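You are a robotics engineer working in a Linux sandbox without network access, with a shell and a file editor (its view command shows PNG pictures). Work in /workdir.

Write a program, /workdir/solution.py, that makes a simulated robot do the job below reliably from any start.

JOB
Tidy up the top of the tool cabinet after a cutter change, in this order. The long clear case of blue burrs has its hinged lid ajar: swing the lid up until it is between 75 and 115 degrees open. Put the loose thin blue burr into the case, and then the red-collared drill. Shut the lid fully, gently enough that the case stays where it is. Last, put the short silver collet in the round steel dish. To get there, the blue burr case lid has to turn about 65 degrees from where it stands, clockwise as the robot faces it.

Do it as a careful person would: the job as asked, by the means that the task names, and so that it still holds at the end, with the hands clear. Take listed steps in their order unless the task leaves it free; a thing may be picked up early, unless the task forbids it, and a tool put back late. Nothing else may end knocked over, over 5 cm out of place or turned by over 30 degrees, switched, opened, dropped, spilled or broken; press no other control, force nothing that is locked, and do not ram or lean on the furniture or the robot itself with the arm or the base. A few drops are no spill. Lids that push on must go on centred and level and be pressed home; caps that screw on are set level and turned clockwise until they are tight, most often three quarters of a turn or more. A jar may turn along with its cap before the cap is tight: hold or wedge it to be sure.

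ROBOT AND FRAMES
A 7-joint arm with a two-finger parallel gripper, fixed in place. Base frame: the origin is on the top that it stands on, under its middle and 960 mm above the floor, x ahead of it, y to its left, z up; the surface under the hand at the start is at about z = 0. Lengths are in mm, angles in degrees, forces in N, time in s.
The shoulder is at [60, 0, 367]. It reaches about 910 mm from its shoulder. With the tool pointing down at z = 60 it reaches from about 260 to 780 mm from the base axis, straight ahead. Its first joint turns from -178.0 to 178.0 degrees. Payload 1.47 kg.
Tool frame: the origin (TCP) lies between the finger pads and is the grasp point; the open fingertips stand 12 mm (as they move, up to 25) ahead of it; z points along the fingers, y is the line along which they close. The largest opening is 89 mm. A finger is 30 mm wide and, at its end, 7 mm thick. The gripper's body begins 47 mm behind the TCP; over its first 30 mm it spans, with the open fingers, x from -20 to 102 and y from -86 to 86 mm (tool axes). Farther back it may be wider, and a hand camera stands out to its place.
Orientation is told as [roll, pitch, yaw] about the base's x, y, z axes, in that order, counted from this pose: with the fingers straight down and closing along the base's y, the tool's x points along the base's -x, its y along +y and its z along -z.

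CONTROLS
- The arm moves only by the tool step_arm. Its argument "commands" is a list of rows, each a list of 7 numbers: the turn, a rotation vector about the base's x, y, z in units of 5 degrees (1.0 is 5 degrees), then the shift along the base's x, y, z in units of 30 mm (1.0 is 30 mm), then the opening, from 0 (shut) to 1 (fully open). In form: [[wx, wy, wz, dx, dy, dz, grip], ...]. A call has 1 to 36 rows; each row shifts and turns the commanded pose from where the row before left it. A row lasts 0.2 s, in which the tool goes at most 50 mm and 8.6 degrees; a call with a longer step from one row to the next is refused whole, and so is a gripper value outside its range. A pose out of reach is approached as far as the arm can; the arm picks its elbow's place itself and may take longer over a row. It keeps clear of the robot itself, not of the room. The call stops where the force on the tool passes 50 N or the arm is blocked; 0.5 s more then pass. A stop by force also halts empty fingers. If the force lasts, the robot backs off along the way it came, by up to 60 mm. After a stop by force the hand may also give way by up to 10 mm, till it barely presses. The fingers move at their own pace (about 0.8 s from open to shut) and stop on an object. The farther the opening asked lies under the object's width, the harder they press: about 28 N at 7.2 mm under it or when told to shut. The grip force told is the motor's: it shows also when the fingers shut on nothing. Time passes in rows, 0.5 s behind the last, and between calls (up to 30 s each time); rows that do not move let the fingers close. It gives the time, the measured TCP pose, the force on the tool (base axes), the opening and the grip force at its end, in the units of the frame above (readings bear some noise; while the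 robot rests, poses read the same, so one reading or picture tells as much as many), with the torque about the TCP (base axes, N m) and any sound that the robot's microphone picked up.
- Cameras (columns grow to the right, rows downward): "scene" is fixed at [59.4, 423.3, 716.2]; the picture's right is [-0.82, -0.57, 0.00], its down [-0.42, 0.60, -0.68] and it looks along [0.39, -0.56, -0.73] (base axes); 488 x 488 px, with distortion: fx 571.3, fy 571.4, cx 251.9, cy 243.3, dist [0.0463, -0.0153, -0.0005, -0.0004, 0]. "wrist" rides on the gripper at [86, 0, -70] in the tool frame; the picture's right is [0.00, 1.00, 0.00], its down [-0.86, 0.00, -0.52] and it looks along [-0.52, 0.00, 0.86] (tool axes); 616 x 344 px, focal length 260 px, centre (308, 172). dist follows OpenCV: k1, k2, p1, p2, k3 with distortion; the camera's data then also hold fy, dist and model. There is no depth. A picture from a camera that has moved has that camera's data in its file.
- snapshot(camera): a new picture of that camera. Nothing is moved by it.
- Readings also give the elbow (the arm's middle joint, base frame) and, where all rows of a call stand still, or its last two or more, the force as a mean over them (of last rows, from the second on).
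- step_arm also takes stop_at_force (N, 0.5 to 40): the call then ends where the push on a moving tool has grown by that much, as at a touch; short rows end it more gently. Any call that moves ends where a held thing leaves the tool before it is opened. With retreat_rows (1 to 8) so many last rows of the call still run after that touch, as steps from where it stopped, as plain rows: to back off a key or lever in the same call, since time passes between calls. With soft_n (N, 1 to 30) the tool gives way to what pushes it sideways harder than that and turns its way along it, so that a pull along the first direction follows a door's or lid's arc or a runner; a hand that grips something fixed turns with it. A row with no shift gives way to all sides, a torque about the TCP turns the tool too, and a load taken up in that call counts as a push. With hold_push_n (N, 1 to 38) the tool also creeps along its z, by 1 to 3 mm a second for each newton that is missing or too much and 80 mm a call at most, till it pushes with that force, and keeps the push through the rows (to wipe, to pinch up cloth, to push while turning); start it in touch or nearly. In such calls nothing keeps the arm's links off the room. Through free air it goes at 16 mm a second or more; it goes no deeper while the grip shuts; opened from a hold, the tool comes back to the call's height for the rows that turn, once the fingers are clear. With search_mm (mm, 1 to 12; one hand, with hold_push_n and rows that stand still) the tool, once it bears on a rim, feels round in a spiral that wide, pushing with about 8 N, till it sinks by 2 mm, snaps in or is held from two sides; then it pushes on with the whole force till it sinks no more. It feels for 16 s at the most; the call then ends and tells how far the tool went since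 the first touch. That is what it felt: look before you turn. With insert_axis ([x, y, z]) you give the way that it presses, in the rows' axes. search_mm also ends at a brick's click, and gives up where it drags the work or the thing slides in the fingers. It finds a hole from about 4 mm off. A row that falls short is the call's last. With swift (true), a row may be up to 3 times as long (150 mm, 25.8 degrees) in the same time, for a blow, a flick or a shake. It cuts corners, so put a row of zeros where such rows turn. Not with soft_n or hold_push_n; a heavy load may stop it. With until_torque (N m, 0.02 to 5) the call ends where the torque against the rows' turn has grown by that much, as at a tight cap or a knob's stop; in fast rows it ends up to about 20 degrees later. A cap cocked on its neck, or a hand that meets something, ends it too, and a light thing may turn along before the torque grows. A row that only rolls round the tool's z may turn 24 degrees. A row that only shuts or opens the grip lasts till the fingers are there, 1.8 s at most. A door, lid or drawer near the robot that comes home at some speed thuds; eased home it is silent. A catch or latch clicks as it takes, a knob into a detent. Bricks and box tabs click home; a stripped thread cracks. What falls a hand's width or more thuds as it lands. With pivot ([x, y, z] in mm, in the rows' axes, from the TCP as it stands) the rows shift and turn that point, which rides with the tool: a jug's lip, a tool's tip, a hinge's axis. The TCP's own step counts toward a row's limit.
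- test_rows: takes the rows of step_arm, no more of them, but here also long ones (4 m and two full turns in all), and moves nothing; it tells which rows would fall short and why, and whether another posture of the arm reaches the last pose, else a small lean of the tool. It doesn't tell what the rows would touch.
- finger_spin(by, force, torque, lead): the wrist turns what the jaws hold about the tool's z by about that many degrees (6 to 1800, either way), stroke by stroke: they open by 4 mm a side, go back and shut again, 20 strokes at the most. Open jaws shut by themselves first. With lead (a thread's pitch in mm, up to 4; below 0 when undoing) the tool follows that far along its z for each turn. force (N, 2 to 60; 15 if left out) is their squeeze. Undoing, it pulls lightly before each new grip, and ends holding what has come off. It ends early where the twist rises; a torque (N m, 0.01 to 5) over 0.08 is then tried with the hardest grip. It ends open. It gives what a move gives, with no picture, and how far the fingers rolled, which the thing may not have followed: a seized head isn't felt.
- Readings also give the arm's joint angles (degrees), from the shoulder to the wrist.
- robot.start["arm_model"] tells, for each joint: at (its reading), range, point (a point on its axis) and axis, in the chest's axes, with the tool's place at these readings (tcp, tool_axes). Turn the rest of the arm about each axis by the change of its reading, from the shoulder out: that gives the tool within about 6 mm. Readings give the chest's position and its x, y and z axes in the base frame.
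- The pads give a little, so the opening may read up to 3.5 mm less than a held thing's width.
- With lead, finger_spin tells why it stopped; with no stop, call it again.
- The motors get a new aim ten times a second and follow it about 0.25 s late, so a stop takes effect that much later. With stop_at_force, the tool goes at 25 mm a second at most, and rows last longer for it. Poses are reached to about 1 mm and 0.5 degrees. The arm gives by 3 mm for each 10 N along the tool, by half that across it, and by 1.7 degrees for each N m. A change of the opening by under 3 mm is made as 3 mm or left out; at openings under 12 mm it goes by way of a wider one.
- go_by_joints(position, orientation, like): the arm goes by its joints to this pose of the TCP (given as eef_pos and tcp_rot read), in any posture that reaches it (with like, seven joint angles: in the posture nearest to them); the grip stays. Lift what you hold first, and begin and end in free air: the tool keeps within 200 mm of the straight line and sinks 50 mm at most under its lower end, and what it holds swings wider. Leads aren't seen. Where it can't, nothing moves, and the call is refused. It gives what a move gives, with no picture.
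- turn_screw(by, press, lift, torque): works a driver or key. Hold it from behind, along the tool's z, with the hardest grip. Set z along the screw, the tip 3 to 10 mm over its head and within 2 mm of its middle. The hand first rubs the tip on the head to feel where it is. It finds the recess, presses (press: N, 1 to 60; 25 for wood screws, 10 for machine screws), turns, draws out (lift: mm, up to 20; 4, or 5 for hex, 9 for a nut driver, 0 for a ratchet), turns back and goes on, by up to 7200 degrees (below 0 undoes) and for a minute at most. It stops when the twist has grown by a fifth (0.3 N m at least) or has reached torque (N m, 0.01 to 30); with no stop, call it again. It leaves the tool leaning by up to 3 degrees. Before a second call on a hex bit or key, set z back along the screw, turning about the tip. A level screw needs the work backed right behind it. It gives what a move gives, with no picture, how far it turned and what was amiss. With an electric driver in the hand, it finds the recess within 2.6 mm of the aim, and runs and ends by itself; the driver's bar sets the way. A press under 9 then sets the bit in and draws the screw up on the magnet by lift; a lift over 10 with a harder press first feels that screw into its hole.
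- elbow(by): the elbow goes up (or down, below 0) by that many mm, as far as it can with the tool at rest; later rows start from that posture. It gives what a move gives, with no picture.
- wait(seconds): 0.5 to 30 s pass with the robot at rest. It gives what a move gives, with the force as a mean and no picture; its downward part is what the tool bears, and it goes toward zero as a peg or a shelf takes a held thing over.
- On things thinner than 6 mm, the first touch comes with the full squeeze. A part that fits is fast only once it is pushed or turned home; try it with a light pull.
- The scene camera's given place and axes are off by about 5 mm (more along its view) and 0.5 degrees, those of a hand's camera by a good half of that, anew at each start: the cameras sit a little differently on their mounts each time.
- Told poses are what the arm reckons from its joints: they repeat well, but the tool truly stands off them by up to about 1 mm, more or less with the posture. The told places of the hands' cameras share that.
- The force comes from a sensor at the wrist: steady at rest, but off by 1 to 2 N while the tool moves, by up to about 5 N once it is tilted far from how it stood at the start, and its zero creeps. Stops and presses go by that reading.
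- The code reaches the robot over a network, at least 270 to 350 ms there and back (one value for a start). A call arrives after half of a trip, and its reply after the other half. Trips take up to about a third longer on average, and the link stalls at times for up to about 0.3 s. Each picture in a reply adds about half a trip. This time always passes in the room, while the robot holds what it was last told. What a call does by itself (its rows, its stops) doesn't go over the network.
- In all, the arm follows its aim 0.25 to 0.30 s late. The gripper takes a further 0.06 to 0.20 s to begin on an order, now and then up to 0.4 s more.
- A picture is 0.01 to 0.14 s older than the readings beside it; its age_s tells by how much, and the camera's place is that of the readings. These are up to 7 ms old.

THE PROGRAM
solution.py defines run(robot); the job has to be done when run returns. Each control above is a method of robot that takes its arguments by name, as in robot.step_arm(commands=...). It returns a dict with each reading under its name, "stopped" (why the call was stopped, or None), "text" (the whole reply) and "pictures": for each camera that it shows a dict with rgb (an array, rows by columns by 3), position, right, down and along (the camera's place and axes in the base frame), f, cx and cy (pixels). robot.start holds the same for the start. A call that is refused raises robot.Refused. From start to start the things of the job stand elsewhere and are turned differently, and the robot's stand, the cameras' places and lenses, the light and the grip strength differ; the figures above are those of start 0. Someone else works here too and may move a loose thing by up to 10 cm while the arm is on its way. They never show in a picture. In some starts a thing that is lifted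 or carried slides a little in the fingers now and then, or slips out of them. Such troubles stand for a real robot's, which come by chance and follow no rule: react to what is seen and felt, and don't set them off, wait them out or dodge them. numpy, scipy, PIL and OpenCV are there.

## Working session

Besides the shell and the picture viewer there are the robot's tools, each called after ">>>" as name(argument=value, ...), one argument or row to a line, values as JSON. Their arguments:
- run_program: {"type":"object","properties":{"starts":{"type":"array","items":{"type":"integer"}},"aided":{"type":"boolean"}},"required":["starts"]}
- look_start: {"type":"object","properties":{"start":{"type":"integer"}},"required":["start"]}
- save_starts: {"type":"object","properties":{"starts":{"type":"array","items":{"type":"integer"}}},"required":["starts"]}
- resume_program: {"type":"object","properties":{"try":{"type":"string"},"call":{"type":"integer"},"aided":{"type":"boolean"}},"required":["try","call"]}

Start 0 reads:
clock: 0.0
eef_pos: [437.3, 92.0, 300.5]
tcp_rot: [0.0, 0.0, -0.1]
wrist_force: [0.0, 0.0, 0.0]
moment: [0.0, 0.0, 0.0]
finger_gap: 88.8
gripper_force: 0.1
joint angles: [88.4, -37.7, -65.1, 133.6, -36.5, 68.9, -136.3]
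elbow: [103.1, -162.8, 612.0]
chest position: [-0.1, 0.2, 367.1]
chest axes: [[1.0, -0.0004, 0.0], [0.0004, 1.0, 0.0], [0.0, 0.0, 1.0]]
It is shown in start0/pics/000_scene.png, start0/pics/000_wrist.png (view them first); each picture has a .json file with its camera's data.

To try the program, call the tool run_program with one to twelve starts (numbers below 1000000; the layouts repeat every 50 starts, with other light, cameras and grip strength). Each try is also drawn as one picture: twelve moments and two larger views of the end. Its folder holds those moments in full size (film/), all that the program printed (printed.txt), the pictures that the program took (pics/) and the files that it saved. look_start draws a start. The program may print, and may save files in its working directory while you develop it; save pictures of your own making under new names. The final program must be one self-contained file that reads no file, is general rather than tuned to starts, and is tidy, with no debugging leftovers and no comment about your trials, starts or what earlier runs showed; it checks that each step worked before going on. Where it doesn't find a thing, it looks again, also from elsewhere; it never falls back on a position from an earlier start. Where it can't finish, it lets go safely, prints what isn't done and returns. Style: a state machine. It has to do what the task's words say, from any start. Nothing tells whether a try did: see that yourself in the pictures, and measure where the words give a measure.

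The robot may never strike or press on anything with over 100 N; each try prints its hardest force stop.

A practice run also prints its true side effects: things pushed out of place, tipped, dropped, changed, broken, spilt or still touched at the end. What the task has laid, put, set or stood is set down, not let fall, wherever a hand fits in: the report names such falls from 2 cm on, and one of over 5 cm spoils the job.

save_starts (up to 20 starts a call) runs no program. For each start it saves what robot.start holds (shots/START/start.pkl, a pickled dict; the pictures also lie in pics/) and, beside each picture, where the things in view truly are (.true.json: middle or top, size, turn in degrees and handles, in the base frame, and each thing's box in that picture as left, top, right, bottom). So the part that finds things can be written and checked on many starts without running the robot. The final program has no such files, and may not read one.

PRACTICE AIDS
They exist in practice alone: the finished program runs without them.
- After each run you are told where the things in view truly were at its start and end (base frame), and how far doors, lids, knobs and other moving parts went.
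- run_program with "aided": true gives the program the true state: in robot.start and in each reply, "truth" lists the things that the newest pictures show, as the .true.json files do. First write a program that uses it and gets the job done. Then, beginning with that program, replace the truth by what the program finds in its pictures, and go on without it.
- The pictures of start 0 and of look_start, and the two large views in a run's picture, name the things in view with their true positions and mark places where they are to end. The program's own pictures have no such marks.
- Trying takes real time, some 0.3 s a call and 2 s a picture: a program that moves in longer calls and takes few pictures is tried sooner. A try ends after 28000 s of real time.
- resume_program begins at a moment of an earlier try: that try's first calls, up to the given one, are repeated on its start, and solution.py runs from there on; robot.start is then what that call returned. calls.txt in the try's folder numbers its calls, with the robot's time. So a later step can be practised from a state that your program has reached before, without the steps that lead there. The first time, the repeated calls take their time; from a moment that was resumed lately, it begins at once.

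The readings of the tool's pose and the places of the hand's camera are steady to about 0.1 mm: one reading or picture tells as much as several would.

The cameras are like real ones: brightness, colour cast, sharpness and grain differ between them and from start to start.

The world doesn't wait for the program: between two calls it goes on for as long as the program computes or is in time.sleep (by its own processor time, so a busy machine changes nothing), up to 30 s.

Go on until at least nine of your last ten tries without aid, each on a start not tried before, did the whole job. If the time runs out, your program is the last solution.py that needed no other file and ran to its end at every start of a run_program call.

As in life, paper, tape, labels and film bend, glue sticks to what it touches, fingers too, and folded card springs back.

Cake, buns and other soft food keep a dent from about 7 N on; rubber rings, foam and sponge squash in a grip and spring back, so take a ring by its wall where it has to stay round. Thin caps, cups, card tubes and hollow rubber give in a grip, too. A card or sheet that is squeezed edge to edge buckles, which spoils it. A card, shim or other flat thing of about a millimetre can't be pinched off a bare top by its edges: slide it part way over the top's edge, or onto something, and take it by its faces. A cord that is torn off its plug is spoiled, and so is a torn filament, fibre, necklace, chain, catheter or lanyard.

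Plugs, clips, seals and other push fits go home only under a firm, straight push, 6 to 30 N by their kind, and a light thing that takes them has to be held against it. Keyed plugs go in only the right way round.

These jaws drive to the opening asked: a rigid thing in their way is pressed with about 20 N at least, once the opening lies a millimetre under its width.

```bash
cd /workdir; ls -laR . | head -50; cat start0/pics/*.json; nproc; python3 -c "import cv2, scipy, numpy; print(cv2.__version__, scipy.__version__, numpy.__version__)"; pip list 2>/dev/null
```

```text
.:
total 16
drwxr-xr-x  4 agent agent 4096 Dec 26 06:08 .
drwxr-xr-x 22 root  root  4096 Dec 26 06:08 ..
drwxr-xr-x  2 agent agent 4096 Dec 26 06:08 pics
drwxr-xr-x  3 agent agent 4096 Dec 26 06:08 start0

./pics:
total 8
drwxr-xr-x 2 agent agent 4096 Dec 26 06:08 .
drwxr-xr-x 4 agent agent 4096 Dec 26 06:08 ..

./start0:
total 12
drwxr-xr-x 3 agent agent 4096 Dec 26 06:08 .
drwxr-xr-x 4 agent agent 4096 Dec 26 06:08 ..
drwxr-xr-x 2 agent agent 4096 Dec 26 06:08 pics

./start0/pics:
total 700
drwxr-xr-x 2 agent agent   4096 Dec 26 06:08 .
drwxr-xr-x 3 agent agent   4096 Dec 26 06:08 ..
-rw-r--r-- 1 agent agent    273 Jan  1  1970 000_scene.json
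-rw-r--r-- 1 agent agent 358990 Jan  1  1970 000_scene.png
-rw-r--r-- 1 agent agent    193 Jan  1  1970 000_wrist.json
-rw-r--r-- 1 agent agent 336582 Jan  1  1970 000_wrist.png
{"position": [59.4, 423.3, 716.2], "right": [-0.8214, -0.5704, 0.0], "down": [-0.4164, 0.5996, -0.6834], "along": [0.3898, -0.5613, -0.73], "f": 571.3, "cx": 251.9, "cy": 243.3, "fy": 571.4, "dist": [0.0463, -0.0153, -0.0005, -0.0004, 0], "model": "radial", "age_s": 0.064}{"position": [351.0, 91.8, 370.2], "right": [0.0013, 1.0, -0.0012], "down": [0.8564, -0.0004, 0.5163], "along": [0.5163, -0.0017, -0.8564], "f": 259.8, "cx": 308.0, "cy": 172.0, "age_s": 0.021}2
4.12.0 1.16.1 2.3.5
```

View /workdir/start0/pics/000_scene.png

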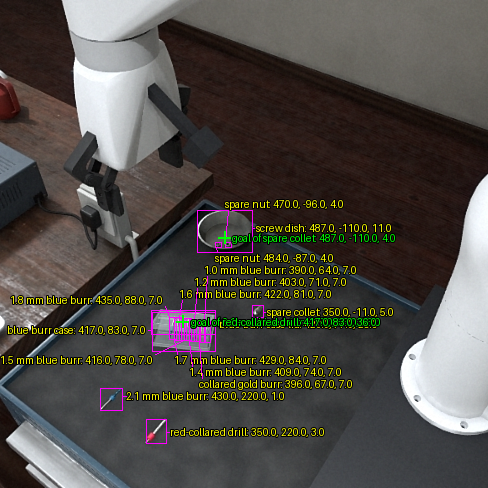

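View /workdir/start0/pics/000_wrist.png

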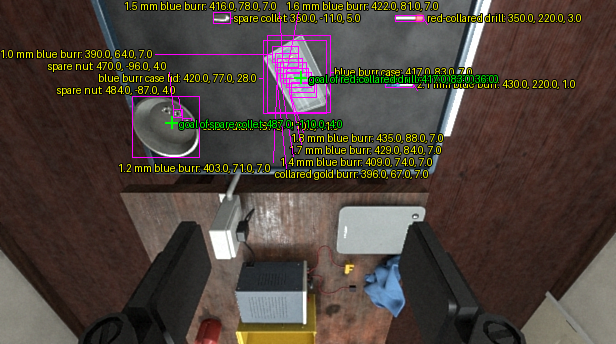

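>>> save_starts(
  starts=[0,1,2,3,4,5,6,7,8,9,10,11,12,13,14,15,16,17,18,19],
)

```text
shots/0: start.pkl, pics/000_scene.true.json, pics/000_wrist.true.json
shots/1: start.pkl, pics/000_scene.true.json, pics/000_wrist.true.json
shots/2: start.pkl, pics/000_scene.true.json, pics/000_wrist.true.json
shots/3: start.pkl, pics/000_scene.true.json, pics/000_wrist.true.json
shots/4: start.pkl, pics/000_scene.true.json, pics/000_wrist.true.json
shots/5: start.pkl, pics/000_scene.true.json, pics/000_wrist.true.json
shots/6: start.pkl, pics/000_scene.true.json, pics/000_wrist.true.json
shots/7: start.pkl, pics/000_scene.true.json, pics/000_wrist.true.json
shots/8: start.pkl, pics/000_scene.true.json, pics/000_wrist.true.json
shots/9: start.pkl, pics/000_scene.true.json, pics/000_wrist.true.json
shots/10: start.pkl, pics/000_scene.true.json, pics/000_wrist.true.json
shots/11: start.pkl, pics/000_scene.true.json, pics/000_wrist.true.json
shots/12: start.pkl, pics/000_scene.true.json, pics/000_wrist.true.json
shots/13: start.pkl, pics/000_scene.true.json, pics/000_wrist.true.json
shots/14: start.pkl, pics/000_scene.true.json, pics/000_wrist.true.json
shots/15: start.pkl, pics/000_scene.true.json, pics/000_wrist.true.json
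shots/16: start.pkl, pics/000_scene.true.json, pics/000_wrist.true.json
shots/17: start.pkl, pics/000_scene.true.json, pics/000_wrist.true.json
shots/18: start.pkl, pics/000_scene.true.json, pics/000_wrist.true.json
shots/19: start.pkl, pics/000_scene.true.json, pics/000_wrist.true.json
```

```bash
cd /workdir; ls -R shots/0; cat shots/0/pics/000_scene.true.json; echo; python3 -c "
import pickle
s=pickle.load(open('shots/0/start.pkl','rb'))
for k,v in s.items():
    if k=='pictures':
        for c,p in v.items(): print(c,{a:(b if a!='rgb' else b.shape) for a,b in p.items()})
    else: print(k,v)
"
```

```text
shots/0:
pics
start.pkl

shots/0/pics:
000_scene.json
000_scene.png
000_scene.true.json
000_wrist.json
000_wrist.png
000_wrist.true.json
{"time_s": 0.0, "things": [{"name": "blue burr case lid", "centre": [420.0, 77.0, 28.0], "handles": [[409.0, 98.0, 40.0]], "moves": "turns", "axis": [0.88, 0.47, 0.0], "pivot": [429.0, 59.0, 8.0], "now": 29.9, "shut_open": [0.0, 175.0], "box": [151, 310, 215, 334]}, {"name": "2.1 mm blue burr", "centre": [430.0, 220.0, 1.0], "size": [3.0, 3.0, 38.0], "yaw": 180.0, "tilt": 90, "foot_top_z": [0.0, 3.0], "box": [100, 388, 122, 410]}, {"name": "blue burr case", "centre": [417.0, 83.0, 7.0], "size": [84.0, 52.0, 14.0], "yaw": 28.0, "tilt": 0, "foot_top_z": [0.0, 14.0], "box": [152, 312, 215, 351]}, {"name": "red-collared drill", "centre": [350.0, 220.0, 3.0], "size": [7.0, 6.0, 38.0], "yaw": 180.0, "tilt": 90, "foot_top_z": [-2.0, 8.0], "box": [146, 419, 166, 443]}, {"name": "spare collet", "centre": [350.0, -11.0, 5.0], "size": [11.0, 10.0, 18.0], "yaw": 180.0, "tilt": 90, "foot_top_z": [0.0, 10.0], "box": [252, 305, 263, 317]}, {"name": "screw dish", "centre": [487.0, -110.0, 11.0], "size": [91.0, 91.0, 21.0], "yaw": -12.0, "tilt":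 0, "foot_top_z": [0.0, 21.0], "box": [197, 210, 252, 252]}, {"name": "1.8 mm blue burr", "centre": [435.0, 88.0, 7.0], "size": [3.0, 3.0, 38.0], "yaw": 28.0, "tilt": 90, "foot_top_z": [6.0, 9.0], "box": [169, 317, 176, 339]}, {"name": "1.7 mm blue burr", "centre": [429.0, 84.0, 7.0], "size": [3.0, 3.0, 38.0], "yaw": 28.0, "tilt": 90, "foot_top_z": [6.0, 9.0], "box": [174, 317, 181, 340]}, {"name": "1.6 mm blue burr", "centre": [422.0, 81.0, 7.0], "size": [3.0, 3.0, 38.0], "yaw": 28.0, "tilt": 90, "foot_top_z": [6.0, 9.0], "box": [179, 318, 186, 340]}, {"name": "1.5 mm blue burr", "centre": [416.0, 78.0, 7.0], "size": [3.0, 3.0, 38.0], "yaw": 28.0, "tilt": 90, "foot_top_z": [6.0, 9.0], "box": [184, 318, 191, 340]}, {"name": "1.4 mm blue burr", "centre": [409.0, 74.0, 7.0], "size": [3.0, 3.0, 38.0], "yaw": 28.0, "tilt": 90, "foot_top_z": [6.0, 9.0], "box": [189, 319, 196, 341]}, {"name": "1.2 mm blue burr", "centre": [403.0, 71.0, 7.0], "size": [3.0, 3.0, 38.0], "yaw": 28.0, "tilt": 90, "foot_top_z": [6.0, 9.0], "box": [194, 320, 200, 341]}, {"name": "collared gold burr", "centre": [396.0, 67.0, 7.0], "size": [3.0, 3.0, 38.0], "yaw": 28.0, "tilt": 90, "foot_top_z": [6.0, 9.0], "box": [199, 320, 205, 342]}, {"name": "1.0 mm blue burr", "centre": [390.0, 64.0, 7.0], "size": [3.0, 3.0, 38.0], "yaw": 28.0, "tilt": 90, "foot_top_z": [6.0, 9.0], "box": [204, 321, 210, 342]}, {"name": "spare nut", "centre": [484.0, -87.0, 4.0], "size": [12.0, 10.0, 5.0], "yaw": 8.0, "tilt": 0, "foot_top_z": [1.0, 6.0], "box": [215, 242, 221, 247]}, {"name": "spare nut", "centre": [470.0, -96.0, 4.0], "size": [12.0, 10.0, 5.0], "yaw": -12.0, "tilt": 0, "foot_top_z": [1.0, 6.0], "box": [225, 242, 231, 247]}]}
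stopped None
text clock: 0.0
eef_pos: [437.3, 92.0, 300.5]
tcp_rot: [0.0, 0.0, -0.1]
wrist_force: [0.0, 0.0, 0.0]
moment: [0.0, 0.0, 0.0]
finger_gap: 88.8
gripper_force: 0.1
joint angles: [88.4, -37.7, -65.1, 133.6, -36.5, 68.9, -136.3]
elbow: [103.1, -162.8, 612.0]
chest position: [-0.1, 0.2, 367.1]
chest axes: [[1.0, -0.0004, 0.0], [0.0004, 1.0, 0.0], [0.0, 0.0, 1.0]]
clock 0.0
eef_pos [437.3, 92.0, 300.5]
tcp_rot [0.0, 0.0, -0.1]
wrist_force [0.0, 0.0, 0.0]
moment [0.0, 0.0, 0.0]
finger_gap 88.8
gripper_force 0.1
joint angles [88.4, -37.7, -65.1, 133.6, -36.5, 68.9, -136.3]
elbow [103.1, -162.8, 612.0]
chest position [-0.1, 0.2, 367.1]
chest axes [[1.0, -0.0004, 0.0], [0.0004, 1.0, 0.0], [0.0, 0.0, 1.0]]
scene {'position': array([ 59.4, 423.3, 716.2]), 'right': array([-0.8214, -0.5704,  0.    ]), 'down': array([-0.4164,  0.5996, -0.6834]), 'along': array([ 0.3898, -0.5613, -0.73  ]), 'f': 571.3, 'cx': 251.9, 'cy': 243.3, 'fy': 571.4, 'dist': array([ 0.0463, -0.0153, -0.0005, -0.0004,  0.    ]), 'model': 'radial', 'age_s': 0.064, 'rgb': (488, 488, 3)}
wrist {'position': array([351. ,  91.8, 370.2]), 'right': array([ 0.0013,  1.    , -0.0012]), 'down': array([ 8.564e-01, -4.000e-04,  5.163e-01]), 'along': array([ 0.5163, -0.0017, -0.8564]), 'f': 259.8, 'cx': 308.0, 'cy': 172.0, 'age_s': 0.021, 'rgb': (344, 616, 3)}
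arm_model {'at': [88.39, -37.7, -65.09, 133.64, -36.47, 68.93, -136.28], 'range': [[-175.0, 175.0], [-116.0, 118.0], [-175.0, 175.0], [-3.0, 181.0], [-175.0, 175.0], [-95.0, 178.0], [-175.0, 175.0]], 'point': [[60.0, 0.0, 0.0], [60.0, 0.0, 0.0], [55.0, -179.1, 231.9], [103.0, -163.0, 245.4], [382.2, 39.9, 180.4], [382.2, 39.9, 180.4], [437.1, 92.4, 83.3]], 'axis': [[0.0, 0.0, 1.0], [-0.9996, 0.0282, 0.0], [-0.0172, -0.6113, 0.7912], [-0.4008, 0.7292, 0.5546], [0.6748, 0.6444, -0.3597], [-0.6906, 0.7232, 0.0001], [-0.0001, 0.0, -1.0]], 'slides': [False, False, False, False, False, False, False], 'tcp': [437.1, 92.4, -66.5], 'tool_axes': [[-1.0, 0.0008, 0.0001], [0.0008, 1.0, 0.0], [-0.0001, 0.0, -1.0]]}
```

```bash
cd /workdir; cat > show_truth.py <<'E'
import json,sys,pickle
for i in map(int,sys.argv[1:]):
    T={}
    for c in ('scene','wrist'):
        for t in json.load(open(f'shots/{i}/pics/000_{c}.true.json'))['things']:
            T.setdefault(t['name'],t)
    s=pickle.load(open(f'shots/{i}/start.pkl','rb'))
    print('==',i,s['eef_pos'],s['tcp_rot'],s['pictures']['scene']['position'])
    for n,t in T.items():
        if n.startswith('1.') or n=='collared gold burr': continue
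        print('  ',n,{k:v for k,v in t.items() if k not in('name','box','moves','shut_open')})
E
python3 show_truth.py $(seq 0 19)
python3 - <<'E'
import cv2,numpy as np
for c in ('scene','wrist'):
    ims=[cv2.imread(f'/workdir/shots/{i}/pics/000_{c}.png') for i in range(12)]
    print([i.shape for i in ims])
    h=max(i.shape[0] for i in ims);w=max(i.shape[1] for i in ims)
    ims=[cv2.copyMakeBorder(i,0,h-i.shape[0],0,w-i.shape[1],0) for i in ims]
    n=4 if c=='scene' else 3
    cv2.imwrite(f'/tmp/m_{c}.png',np.vstack([np.hstack(ims[k:k+n]) for k in range(0,12,n)]))
E
```

```text
== 0 [437.3, 92.0, 300.5] [0.0, 0.0, -0.1] [ 59.4 423.3 716.2]
   blue burr case lid {'centre': [420.0, 77.0, 28.0], 'handles': [[409.0, 98.0, 40.0]], 'axis': [0.88, 0.47, 0.0], 'pivot': [429.0, 59.0, 8.0], 'now': 29.9}
   2.1 mm blue burr {'centre': [430.0, 220.0, 1.0], 'size': [3.0, 3.0, 38.0], 'yaw': 180.0, 'tilt': 90, 'foot_top_z': [0.0, 3.0]}
   blue burr case {'centre': [417.0, 83.0, 7.0], 'size': [84.0, 52.0, 14.0], 'yaw': 28.0, 'tilt': 0, 'foot_top_z': [0.0, 14.0]}
   red-collared drill {'centre': [350.0, 220.0, 3.0], 'size': [7.0, 6.0, 38.0], 'yaw': 180.0, 'tilt': 90, 'foot_top_z': [-2.0, 8.0]}
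   spare collet {'centre': [350.0, -11.0, 5.0], 'size': [11.0, 10.0, 18.0], 'yaw': 180.0, 'tilt': 90, 'foot_top_z': [0.0, 10.0]}
   screw dish {'centre': [487.0, -110.0, 11.0], 'size': [91.0, 91.0, 21.0], 'yaw': -12.0, 'tilt': 0, 'foot_top_z': [0.0, 21.0]}
   spare nut {'centre': [484.0, -87.0, 4.0], 'size': [12.0, 10.0, 5.0], 'yaw': 8.0, 'tilt': 0, 'foot_top_z': [1.0, 6.0]}
== 1 [462.3, -22.5, 295.5] [0.0, 0.0, 0.0] [974.9 205.3 523.3]
   blue burr case lid {'centre': [395.0, 175.0, 28.0], 'handles': [[387.0, 196.0, 40.0]], 'axis': [0.93, 0.36, 0.0], 'pivot': [403.0, 156.0, 8.0], 'now': 29.9}
   2.1 mm blue burr {'centre': [430.0, 270.0, 1.0], 'size': [3.0, 3.0, 38.0], 'yaw': 180.0, 'tilt': 90, 'foot_top_z': [0.0, 3.0]}
   blue burr case {'centre': [393.0, 181.0, 7.0], 'size': [84.0, 52.0, 14.0], 'yaw': 21.0, 'tilt': 0, 'foot_top_z': [0.0, 14.0]}
   red-collared drill {'centre': [350.0, 270.0, 3.0], 'size': [7.0, 6.0, 38.0], 'yaw': 180.0, 'tilt': 90, 'foot_top_z': [-2.0, 8.0]}
   spare collet {'centre': [350.0, 39.0, 5.0], 'size': [11.0, 10.0, 18.0], 'yaw': 180.0, 'tilt': 90, 'foot_top_z': [0.0, 10.0]}
   screw dish {'centre': [463.0, -39.0, 11.0], 'size': [91.0, 91.0, 21.0], 'yaw': -128.0, 'tilt': 0, 'foot_top_z': [0.0, 21.0]}
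   spare nut {'centre': [472.0, -19.0, 4.0], 'size': [12.0, 10.0, 5.0], 'yaw': -88.0, 'tilt': 0, 'foot_top_z': [1.0, 6.0]}
== 2 [507.9, -164.4, 274.3] [0.1, 0.0, 0.0] [583.1 619.  632.1]
   blue burr case lid {'centre': [337.0, 182.0, 28.0], 'handles': [[320.0, 165.0, 40.0]], 'axis': [-0.7, 0.71, 0.0], 'pivot': [351.0, 196.0, 8.0], 'now': 29.9}
   2.1 mm blue burr {'centre': [380.0, 270.0, 1.0], 'size': [3.0, 3.0, 38.0], 'yaw': 180.0, 'tilt': 90, 'foot_top_z': [0.0, 3.0]}
   blue burr case {'centre': [332.0, 177.0, 7.0], 'size': [84.0, 52.0, 14.0], 'yaw': 135.0, 'tilt': 0, 'foot_top_z': [0.0, 14.0]}
   red-collared drill {'centre': [300.0, 270.0, 3.0], 'size': [7.0, 6.0, 38.0], 'yaw': 180.0, 'tilt': 90, 'foot_top_z': [-2.0, 8.0]}
   spare collet {'centre': [300.0, 39.0, 5.0], 'size': [11.0, 10.0, 18.0], 'yaw': 180.0, 'tilt': 90, 'foot_top_z': [0.0, 10.0]}
   screw dish {'centre': [290.0, -38.0, 11.0], 'size': [91.0, 91.0, 21.0], 'yaw': 179.0, 'tilt': 0, 'foot_top_z': [0.0, 21.0]}
   spare nut {'centre': [310.0, -48.0, 4.0], 'size': [12.0, 10.0, 5.0], 'yaw': 179.0, 'tilt': 0, 'foot_top_z': [1.0, 6.0]}
   bench supply plug {'centre': [728.0, -17.0, -75.0], 'size': [36.0, 40.0, 43.0], 'yaw': 180.0, 'tilt': 90, 'foot_top_z': [-95.0, -55.0]}
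== 3 [338.9, 390.9, 290.4] [0.0, 0.0, 0.0] [ 621.2 -269.7  771.5]
   blue burr case lid {'centre': [419.0, 151.0, 28.0], 'handles': [[395.0, 153.0, 40.0]], 'axis': [0.07, 1.0, 0.0], 'pivot': [439.0, 150.0, 8.0], 'now': 29.9}
   2.1 mm blue burr {'centre': [430.0, 220.0, 1.0], 'size': [3.0, 3.0, 38.0], 'yaw': 180.0, 'tilt': 90, 'foot_top_z': [0.0, 3.0]}
   blue burr case {'centre': [412.0, 152.0, 7.0], 'size': [84.0, 52.0, 14.0], 'yaw': 86.0, 'tilt': 0, 'foot_top_z': [0.0, 14.0]}
   red-collared drill {'centre': [350.0, 220.0, 3.0], 'size': [7.0, 6.0, 38.0], 'yaw': 180.0, 'tilt': 90, 'foot_top_z': [-2.0, 8.0]}
   spare collet {'centre': [350.0, -11.0, 5.0], 'size': [11.0, 10.0, 18.0], 'yaw': 180.0, 'tilt': 90, 'foot_top_z': [0.0, 10.0]}
   screw dish {'centre': [518.0, -67.0, 11.0], 'size': [91.0, 91.0, 21.0], 'yaw': 151.0, 'tilt': 0, 'foot_top_z': [0.0, 21.0]}
== 4 [300.2, -411.7, 342.0] [0.0, 0.0, 0.1] [-346.8 -272.   768.5]
   blue burr case lid {'centre': [185.0, -386.0, 28.0], 'handles': [[200.0, -368.0, 40.0]], 'axis': [0.77, -0.64, 0.0], 'pivot': [172.0, -401.0, 8.0], 'now': 29.9}
   2.1 mm blue burr {'centre': [270.0, -430.0, 1.0], 'size': [3.0, 3.0, 38.0], 'yaw': 90.0, 'tilt': 90, 'foot_top_z': [0.0, 3.0]}
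   blue burr case {'centre': [189.0, -381.0, 7.0], 'size': [84.0, 52.0, 14.0], 'yaw': -40.0, 'tilt': 0, 'foot_top_z': [0.0, 14.0]}
   red-collared drill {'centre': [270.0, -350.0, 3.0], 'size': [7.0, 6.0, 38.0], 'yaw': 90.0, 'tilt': 90, 'foot_top_z': [-2.0, 8.0]}
   spare collet {'centre': [39.0, -350.0, 5.0], 'size': [11.0, 10.0, 18.0], 'yaw': 90.0, 'tilt': 90, 'foot_top_z': [0.0, 10.0]}
   screw dish {'centre': [79.0, -223.0, 11.0], 'size': [91.0, 91.0, 21.0], 'yaw': -71.0, 'tilt': 0, 'foot_top_z': [0.0, 21.0]}
   spare nut {'centre': [97.0, -208.0, 4.0], 'size': [12.0, 10.0, 5.0], 'yaw': -51.0, 'tilt': 0, 'foot_top_z': [1.0, 6.0]}
== 5 [468.4, 256.0, 255.7] [0.0, 0.0, 0.0] [ 688.5 -299.4  656.7]
   blue burr case lid {'centre': [340.0, 177.0, 28.0], 'handles': [[364.0, 180.0, 40.0]], 'axis': [0.1, -0.99, 0.0], 'pivot': [321.0, 175.0, 8.0], 'now': 29.9}
   2.1 mm blue burr {'centre': [380.0, 270.0, 1.0], 'size': [3.0, 3.0, 38.0], 'yaw': 180.0, 'tilt': 90, 'foot_top_z': [0.0, 3.0]}
   blue burr case {'centre': [347.0, 178.0, 7.0], 'size': [84.0, 52.0, 14.0], 'yaw': -84.0, 'tilt': 0, 'foot_top_z': [0.0, 14.0]}
   red-collared drill {'centre': [300.0, 270.0, 3.0], 'size': [7.0, 6.0, 38.0], 'yaw': 180.0, 'tilt': 90, 'foot_top_z': [-2.0, 8.0]}
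   spare collet {'centre': [300.0, 39.0, 5.0], 'size': [11.0, 10.0, 18.0], 'yaw': 180.0, 'tilt': 90, 'foot_top_z': [0.0, 10.0]}
   screw dish {'centre': [383.0, -24.0, 11.0], 'size': [91.0, 91.0, 21.0], 'yaw': 66.0, 'tilt': 0, 'foot_top_z': [0.0, 21.0]}
   spare nut {'centre': [360.0, -22.0, 4.0], 'size': [12.0, 10.0, 5.0], 'yaw': 86.0, 'tilt': 0, 'foot_top_z': [1.0, 6.0]}
== 6 [461.0, -41.7, 266.8] [0.0, 0.0, 0.0] [-114.5  522.6  559. ]
   blue burr case lid {'centre': [410.0, 184.0, 28.0], 'handles': [[397.0, 165.0, 40.0]], 'axis': [-0.84, 0.54, 0.0], 'pivot': [420.0, 201.0, 8.0], 'now': 29.9}
   2.1 mm blue burr {'centre': [430.0, 270.0, 1.0], 'size': [3.0, 3.0, 38.0], 'yaw': 180.0, 'tilt': 90, 'foot_top_z': [0.0, 3.0]}
   blue burr case {'centre': [406.0, 179.0, 7.0], 'size': [84.0, 52.0, 14.0], 'yaw': 147.0, 'tilt': 0, 'foot_top_z': [0.0, 14.0]}
   red-collared drill {'centre': [350.0, 270.0, 3.0], 'size': [7.0, 6.0, 38.0], 'yaw': 180.0, 'tilt': 90, 'foot_top_z': [-2.0, 8.0]}
   spare collet {'centre': [350.0, 39.0, 5.0], 'size': [11.0, 10.0, 18.0], 'yaw': 180.0, 'tilt': 90, 'foot_top_z': [0.0, 10.0]}
   screw dish {'centre': [444.0, -57.0, 11.0], 'size': [91.0, 91.0, 21.0], 'yaw': 122.0, 'tilt': 0, 'foot_top_z': [0.0, 21.0]}
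   spare nut {'centre': [459.0, -72.0, 4.0], 'size': [12.0, 10.0, 5.0], 'yaw': 162.0, 'tilt': 0, 'foot_top_z': [1.0, 6.0]}
== 7 [460.5, -47.3, 276.6] [0.0, 0.0, 0.1] [ 20.6 622.  538.8]
   blue burr case lid {'centre': [404.0, 184.0, 28.0], 'handles': [[425.0, 174.0, 40.0]], 'axis': [-0.41, -0.91, 0.0], 'pivot': [386.0, 192.0, 8.0], 'now': 29.9}
   2.1 mm blue burr {'centre': [430.0, 270.0, 1.0], 'size': [3.0, 3.0, 38.0], 'yaw': 180.0, 'tilt': 90, 'foot_top_z': [0.0, 3.0]}
   blue burr case {'centre': [410.0, 181.0, 7.0], 'size': [84.0, 52.0, 14.0], 'yaw': -114.0, 'tilt': 0, 'foot_top_z': [0.0, 14.0]}
   red-collared drill {'centre': [350.0, 270.0, 3.0], 'size': [7.0, 6.0, 38.0], 'yaw': 180.0, 'tilt': 90, 'foot_top_z': [-2.0, 8.0]}
   spare collet {'centre': [350.0, 39.0, 5.0], 'size': [11.0, 10.0, 18.0], 'yaw': 180.0, 'tilt': 90, 'foot_top_z': [0.0, 10.0]}
   screw dish {'centre': [502.0, 31.0, 11.0], 'size': [91.0, 91.0, 21.0], 'yaw': 157.0, 'tilt': 0, 'foot_top_z': [0.0, 21.0]}
   spare nut {'centre': [501.0, 7.0, 4.0], 'size': [12.0, 10.0, 5.0], 'yaw': 177.0, 'tilt': 0, 'foot_top_z': [1.0, 6.0]}
== 8 [193.2, 416.9, 280.7] [0.0, 0.0, -0.1] [ 876.6 -561.9  749.4]
   blue burr case lid {'centre': [392.0, 132.0, 28.0], 'handles': [[377.0, 114.0, 40.0]], 'axis': [-0.77, 0.63, 0.0], 'pivot': [405.0, 147.0, 8.0], 'now': 29.9}
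   2.1 mm blue burr {'centre': [430.0, 270.0, 1.0], 'size': [3.0, 3.0, 38.0], 'yaw': 180.0, 'tilt': 90, 'foot_top_z': [0.0, 3.0]}
   blue burr case {'centre': [388.0, 127.0, 7.0], 'size': [84.0, 52.0, 14.0], 'yaw': 141.0, 'tilt': 0, 'foot_top_z': [0.0, 14.0]}
   red-collared drill {'centre': [350.0, 270.0, 3.0], 'size': [7.0, 6.0, 38.0], 'yaw': 180.0, 'tilt': 90, 'foot_top_z': [-2.0, 8.0]}
   spare collet {'centre': [350.0, 39.0, 5.0], 'size': [11.0, 10.0, 18.0], 'yaw': 180.0, 'tilt': 90, 'foot_top_z': [0.0, 10.0]}
   screw dish {'centre': [509.0, 131.0, 11.0], 'size': [91.0, 91.0, 21.0], 'yaw': 70.0, 'tilt': 0, 'foot_top_z': [0.0, 21.0]}
   top tool cabinet drawer {'centre': [230.0, 219.0, -88.0], 'handles': [[230.0, 382.0, -48.0]], 'axis': [0.0, 1.0, 0.0], 'now': 0.0}
== 9 [177.1, 475.3, 264.6] [0.0, 0.0, -0.1] [ 517.9 -429.6  674.9]
   blue burr case lid {'centre': [350.0, 142.0, 28.0], 'handles': [[350.0, 166.0, 40.0]], 'axis': [1.0, -0.01, 0.0], 'pivot': [350.0, 122.0, 8.0], 'now': 29.9}
   2.1 mm blue burr {'centre': [380.0, 270.0, 1.0], 'size': [3.0, 3.0, 38.0], 'yaw': 180.0, 'tilt': 90, 'foot_top_z': [0.0, 3.0]}
   blue burr case {'centre': [350.0, 149.0, 7.0], 'size': [84.0, 52.0, 14.0], 'yaw': 0.0, 'tilt': 0, 'foot_top_z': [0.0, 14.0]}
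   red-collared drill {'centre': [300.0, 270.0, 3.0], 'size': [7.0, 6.0, 38.0], 'yaw': 180.0, 'tilt': 90, 'foot_top_z': [-2.0, 8.0]}
   spare collet {'centre': [300.0, 39.0, 5.0], 'size': [11.0, 10.0, 18.0], 'yaw': 180.0, 'tilt': 90, 'foot_top_z': [0.0, 10.0]}
   screw dish {'centre': [197.0, -49.0, 11.0], 'size': [91.0, 91.0, 21.0], 'yaw': 149.0, 'tilt': 0, 'foot_top_z': [0.0, 21.0]}
   top tool cabinet drawer {'centre': [180.0, 219.0, -88.0], 'handles': [[180.0, 382.0, -48.0]], 'axis': [0.0, 1.0, 0.0], 'now': 0.0}
== 10 [411.0, 341.2, 340.5] [0.0, 0.0, 0.0] [ 701.5 -237.8  669. ]
   blue burr case lid {'centre': [387.0, 128.0, 28.0], 'handles': [[373.0, 110.0, 40.0]], 'axis': [-0.79, 0.61, 0.0], 'pivot': [399.0, 144.0, 8.0], 'now': 29.9}
   2.1 mm blue burr {'centre': [430.0, 220.0, 1.0], 'size': [3.0, 3.0, 38.0], 'yaw': 180.0, 'tilt': 90, 'foot_top_z': [0.0, 3.0]}
   blue burr case {'centre': [383.0, 123.0, 7.0], 'size': [84.0, 52.0, 14.0], 'yaw': 142.0, 'tilt': 0, 'foot_top_z': [0.0, 14.0]}
   red-collared drill {'centre': [350.0, 220.0, 3.0], 'size': [7.0, 6.0, 38.0], 'yaw': 180.0, 'tilt': 90, 'foot_top_z': [-2.0, 8.0]}
   spare collet {'centre': [350.0, -11.0, 5.0], 'size': [11.0, 10.0, 18.0], 'yaw': 180.0, 'tilt': 90, 'foot_top_z': [0.0, 10.0]}
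   screw dish {'centre': [465.0, 1.0, 11.0], 'size': [91.0, 91.0, 21.0], 'yaw': -152.0, 'tilt': 0, 'foot_top_z': [0.0, 21.0]}
== 11 [211.5, 415.0, 268.2] [0.0, 0.0, 0.0] [ 556.9 -272.8  770.7]
   blue burr case lid {'centre': [392.0, 131.0, 28.0], 'handles': [[403.0, 152.0, 40.0]], 'axis': [0.89, -0.45, 0.0], 'pivot': [383.0, 113.0, 8.0], 'now': 29.9}
   2.1 mm blue burr {'centre': [430.0, 220.0, 1.0], 'size': [3.0, 3.0, 38.0], 'yaw': 180.0, 'tilt': 90, 'foot_top_z': [0.0, 3.0]}
   blue burr case {'centre': [395.0, 137.0, 7.0], 'size': [84.0, 52.0, 14.0], 'yaw': -27.0, 'tilt': 0, 'foot_top_z': [0.0, 14.0]}
   red-collared drill {'centre': [350.0, 220.0, 3.0], 'size': [7.0, 6.0, 38.0], 'yaw': -180.0, 'tilt': 90, 'foot_top_z': [-2.0, 8.0]}
   spare collet {'centre': [350.0, -11.0, 5.0], 'size': [11.0, 10.0, 18.0], 'yaw': -180.0, 'tilt': 90, 'foot_top_z': [0.0, 10.0]}
   screw dish {'centre': [497.0, -43.0, 11.0], 'size': [91.0, 91.0, 21.0], 'yaw': 123.0, 'tilt': 0, 'foot_top_z': [0.0, 21.0]}
   top tool cabinet drawer {'centre': [230.0, 169.0, -88.0], 'handles': [[230.0, 332.0, -48.0]], 'axis': [0.0, 1.0, 0.0], 'now': 0.0}
== 12 [234.3, 310.2, 266.7] [0.0, 0.1, -0.2] [886.9  85.  670.4]
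   blue burr case lid {'centre': [415.0, 181.0, 28.0], 'handles': [[436.0, 170.0, 40.0]], 'axis': [-0.46, -0.89, 0.0], 'pivot': [397.0, 190.0, 8.0], 'now': 29.9}
   2.1 mm blue burr {'centre': [430.0, 270.0, 1.0], 'size': [3.0, 3.0, 38.0], 'yaw': 180.0, 'tilt': 90, 'foot_top_z': [0.0, 3.0]}
   blue burr case {'centre': [421.0, 178.0, 7.0], 'size': [84.0, 52.0, 14.0], 'yaw': -117.0, 'tilt': 0, 'foot_top_z': [0.0, 14.0]}
   red-collared drill {'centre': [350.0, 270.0, 3.0], 'size': [7.0, 6.0, 38.0], 'yaw': 180.0, 'tilt': 90, 'foot_top_z': [-2.0, 8.0]}
   spare collet {'centre': [350.0, 39.0, 5.0], 'size': [11.0, 10.0, 18.0], 'yaw': 180.0, 'tilt': 90, 'foot_top_z': [0.0, 10.0]}
   screw dish {'centre': [515.0, -31.0, 11.0], 'size': [91.0, 91.0, 21.0], 'yaw': -140.0, 'tilt': 0, 'foot_top_z': [0.0, 21.0]}
   top tool cabinet drawer {'centre': [230.0, 219.0, -88.0], 'handles': [[230.0, 382.0, -48.0]], 'axis': [0.0, 1.0, 0.0], 'now': 0.0}
== 13 [414.8, -205.6, 322.0] [-0.1, -0.1, 0.1] [ 329.3 -665.9  702.2]
   blue burr case lid {'centre': [324.0, -167.0, 28.0], 'handles': [[321.0, -190.0, 40.0]], 'axis': [-0.99, 0.11, 0.0], 'pivot': [326.0, -147.0, 8.0], 'now': 29.9}
   2.1 mm blue burr {'centre': [460.0, -78.0, 1.0], 'size': [3.0, 3.0, 38.0], 'yaw': 135.0, 'tilt': 90, 'foot_top_z': [0.0, 3.0]}
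   blue burr case {'centre': [323.0, -173.0, 7.0], 'size': [84.0, 52.0, 14.0], 'yaw': 174.0, 'tilt': 0, 'foot_top_z': [0.0, 14.0]}
   red-collared drill {'centre': [403.0, -21.0, 3.0], 'size': [7.0, 6.0, 38.0], 'yaw': 135.0, 'tilt': 90, 'foot_top_z': [-2.0, 8.0]}
   spare collet {'centre': [240.0, -185.0, 5.0], 'size': [11.0, 10.0, 18.0], 'yaw': 135.0, 'tilt': 90, 'foot_top_z': [0.0, 10.0]}
   screw dish {'centre': [109.0, -191.0, 11.0], 'size': [91.0, 91.0, 21.0], 'yaw': 20.0, 'tilt': 0, 'foot_top_z': [0.0, 21.0]}
== 14 [416.9, 200.9, 320.2] [0.0, 0.0, 0.0] [325.  697.1 558.3]
   blue burr case lid {'centre': [371.0, 180.0, 28.0], 'handles': [[378.0, 202.0, 40.0]], 'axis': [0.95, -0.31, 0.0], 'pivot': [365.0, 161.0, 8.0], 'now': 29.9}
   2.1 mm blue burr {'centre': [380.0, 270.0, 1.0], 'size': [3.0, 3.0, 38.0], 'yaw': 180.0, 'tilt': 90, 'foot_top_z': [0.0, 3.0]}
   blue burr case {'centre': [373.0, 186.0, 7.0], 'size': [84.0, 52.0, 14.0], 'yaw': -18.0, 'tilt': 0, 'foot_top_z': [0.0, 14.0]}
   red-collared drill {'centre': [300.0, 270.0, 3.0], 'size': [7.0, 6.0, 38.0], 'yaw': 180.0, 'tilt': 90, 'foot_top_z': [-2.0, 8.0]}
   spare collet {'centre': [300.0, 39.0, 5.0], 'size': [11.0, 10.0, 18.0], 'yaw': 180.0, 'tilt': 90, 'foot_top_z': [0.0, 10.0]}
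   screw dish {'centre': [466.0, 5.0, 11.0], 'size': [91.0, 91.0, 21.0], 'yaw': 82.0, 'tilt': 0, 'foot_top_z': [0.0, 21.0]}
   spare nut {'centre': [443.0, 0.0, 4.0], 'size': [12.0, 10.0, 5.0], 'yaw': 102.0, 'tilt': 0, 'foot_top_z': [1.0, 6.0]}
== 15 [359.6, 130.3, 318.6] [0.0, 0.0, 0.0] [ 616.4 -251.8  702.3]
   blue burr case lid {'centre': [402.0, 212.0, 28.0], 'handles': [[403.0, 188.0, 40.0]], 'axis': [-1.0, -0.05, 0.0], 'pivot': [401.0, 231.0, 8.0], 'now': 29.9}
   2.1 mm blue burr {'centre': [430.0, 270.0, 1.0], 'size': [3.0, 3.0, 38.0], 'yaw': 180.0, 'tilt': 90, 'foot_top_z': [0.0, 3.0]}
   blue burr case {'centre': [402.0, 205.0, 7.0], 'size': [84.0, 52.0, 14.0], 'yaw': -177.0, 'tilt': 0, 'foot_top_z': [0.0, 14.0]}
   red-collared drill {'centre': [350.0, 270.0, 3.0], 'size': [7.0, 6.0, 38.0], 'yaw': 180.0, 'tilt': 90, 'foot_top_z': [-2.0, 8.0]}
   spare collet {'centre': [350.0, 39.0, 5.0], 'size': [11.0, 10.0, 18.0], 'yaw': 180.0, 'tilt': 90, 'foot_top_z': [0.0, 10.0]}
   screw dish {'centre': [456.0, 64.0, 11.0], 'size': [91.0, 91.0, 21.0], 'yaw': 126.0, 'tilt': 0, 'foot_top_z': [0.0, 21.0]}
   spare nut {'centre': [443.0, 44.0, 4.0], 'size': [12.0, 10.0, 5.0], 'yaw': 146.0, 'tilt': 0, 'foot_top_z': [1.0, 6.0]}
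== 16 [459.9, 56.3, 328.7] [0.1, -0.1, -0.1] [200.3 665.  691.1]
   blue burr case lid {'centre': [394.0, 185.0, 28.0], 'handles': [[409.0, 167.0, 40.0]], 'axis': [-0.78, -0.63, 0.0], 'pivot': [381.0, 201.0, 8.0], 'now': 29.9}
   2.1 mm blue burr {'centre': [430.0, 270.0, 1.0], 'size': [3.0, 3.0, 38.0], 'yaw': 180.0, 'tilt': 90, 'foot_top_z': [0.0, 3.0]}
   blue burr case {'centre': [398.0, 180.0, 7.0], 'size': [84.0, 52.0, 14.0], 'yaw': -141.0, 'tilt': 0, 'foot_top_z': [0.0, 14.0]}
   red-collared drill {'centre': [350.0, 270.0, 3.0], 'size': [7.0, 6.0, 38.0], 'yaw': 180.0, 'tilt': 90, 'foot_top_z': [-2.0, 8.0]}
   spare collet {'centre': [350.0, 39.0, 5.0], 'size': [11.0, 10.0, 18.0], 'yaw': 180.0, 'tilt': 90, 'foot_top_z': [0.0, 10.0]}
   screw dish {'centre': [261.0, 42.0, 11.0], 'size': [91.0, 91.0, 21.0], 'yaw': 81.0, 'tilt': 0, 'foot_top_z': [0.0, 21.0]}
   spare nut {'centre': [263.0, 20.0, 4.0], 'size': [12.0, 10.0, 5.0], 'yaw': 121.0, 'tilt': 0, 'foot_top_z': [1.0, 6.0]}
== 17 [455.9, 278.3, 289.8] [0.0, 0.0, -0.1] [ 631.2 -257.3  684.3]
   blue burr case lid {'centre': [404.0, 195.0, 28.0], 'handles': [[428.0, 194.0, 40.0]], 'axis': [-0.05, -1.0, 0.0], 'pivot': [385.0, 196.0, 8.0], 'now': 29.9}
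   2.1 mm blue burr {'centre': [430.0, 270.0, 1.0], 'size': [3.0, 3.0, 38.0], 'yaw': 180.0, 'tilt': 90, 'foot_top_z': [0.0, 3.0]}
   blue burr case {'centre': [411.0, 195.0, 7.0], 'size': [84.0, 52.0, 14.0], 'yaw': -93.0, 'tilt': 0, 'foot_top_z': [0.0, 14.0]}
   red-collared drill {'centre': [350.0, 270.0, 3.0], 'size': [7.0, 6.0, 38.0], 'yaw': 180.0, 'tilt': 90, 'foot_top_z': [-2.0, 8.0]}
   spare collet {'centre': [350.0, 39.0, 5.0], 'size': [11.0, 10.0, 18.0], 'yaw': 180.0, 'tilt': 90, 'foot_top_z': [0.0, 10.0]}
   screw dish {'centre': [494.0, 77.0, 11.0], 'size': [91.0, 91.0, 21.0], 'yaw': 10.0, 'tilt': 0, 'foot_top_z': [0.0, 21.0]}
   spare nut {'centre': [482.0, 97.0, 4.0], 'size': [12.0, 10.0, 5.0], 'yaw': 30.0, 'tilt': 0, 'foot_top_z': [1.0, 6.0]}
== 18 [258.6, -279.6, 294.5] [0.0, 0.0, 0.0] [720.2  69.  757.4]
   blue burr case lid {'centre': [369.0, -200.0, 28.0], 'handles': [[347.0, -209.0, 40.0]], 'axis': [-0.37, 0.93, 0.0], 'pivot': [387.0, -193.0, 8.0], 'now': 29.9}
   2.1 mm blue burr {'centre': [495.0, -113.0, 1.0], 'size': [3.0, 3.0, 38.0], 'yaw': 135.0, 'tilt': 90, 'foot_top_z': [0.0, 3.0]}
   blue burr case {'centre': [363.0, -203.0, 7.0], 'size': [84.0, 52.0, 14.0], 'yaw': 112.0, 'tilt': 0, 'foot_top_z': [0.0, 14.0]}
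   red-collared drill {'centre': [438.0, -57.0, 3.0], 'size': [7.0, 6.0, 38.0], 'yaw': 135.0, 'tilt': 90, 'foot_top_z': [-2.0, 8.0]}
   spare collet {'centre': [275.0, -220.0, 5.0], 'size': [11.0, 10.0, 18.0], 'yaw': 135.0, 'tilt': 90, 'foot_top_z': [0.0, 10.0]}
   screw dish {'centre': [131.0, -199.0, 11.0], 'size': [91.0, 91.0, 21.0], 'yaw': -142.0, 'tilt': 0, 'foot_top_z': [0.0, 21.0]}
   spare nut {'centre': [151.0, -211.0, 4.0], 'size': [12.0, 10.0, 5.0], 'yaw': -122.0, 'tilt': 0, 'foot_top_z': [1.0, 6.0]}
== 19 [461.5, -36.7, 298.7] [0.0, 0.0, 0.0] [902.6  86.4 612.2]
   blue burr case lid {'centre': [399.0, 128.0, 28.0], 'handles': [[419.0, 116.0, 40.0]], 'axis': [-0.51, -0.86, 0.0], 'pivot': [382.0, 139.0, 8.0], 'now': 29.9}
   2.1 mm blue burr {'centre': [430.0, 220.0, 1.0], 'size': [3.0, 3.0, 38.0], 'yaw': 180.0, 'tilt': 90, 'foot_top_z': [0.0, 3.0]}
   blue burr case {'centre': [405.0, 125.0, 7.0], 'size': [84.0, 52.0, 14.0], 'yaw': -121.0, 'tilt': 0, 'foot_top_z': [0.0, 14.0]}
   red-collared drill {'centre': [350.0, 220.0, 3.0], 'size': [7.0, 6.0, 38.0], 'yaw': 180.0, 'tilt': 90, 'foot_top_z': [-2.0, 8.0]}
   spare collet {'centre': [350.0, -11.0, 5.0], 'size': [11.0, 10.0, 18.0], 'yaw': 180.0, 'tilt': 90, 'foot_top_z': [0.0, 10.0]}
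   screw dish {'centre': [389.0, -111.0, 11.0], 'size': [91.0, 91.0, 21.0], 'yaw': -73.0, 'tilt': 0, 'foot_top_z': [0.0, 21.0]}
   spare nut {'centre': [408.0, -97.0, 4.0], 'size': [12.0, 10.0, 5.0], 'yaw': -53.0, 'tilt': 0, 'foot_top_z': [1.0, 6.0]}
[(488, 488, 3), (488, 488, 3), (488, 488, 3), (488, 488, 3), (488, 488, 3), (488, 488, 3), (488, 488, 3), (488, 488, 3), (488, 488, 3), (488, 488, 3), (488, 488, 3), (488, 488, 3)]
[(344, 616, 3), (344, 616, 3), (344, 616, 3), (344, 616, 3), (344, 616, 3), (344, 616, 3), (344, 616, 3), (344, 616, 3), (344, 616, 3), (344, 616, 3), (344, 616, 3), (344, 616, 3)]
```

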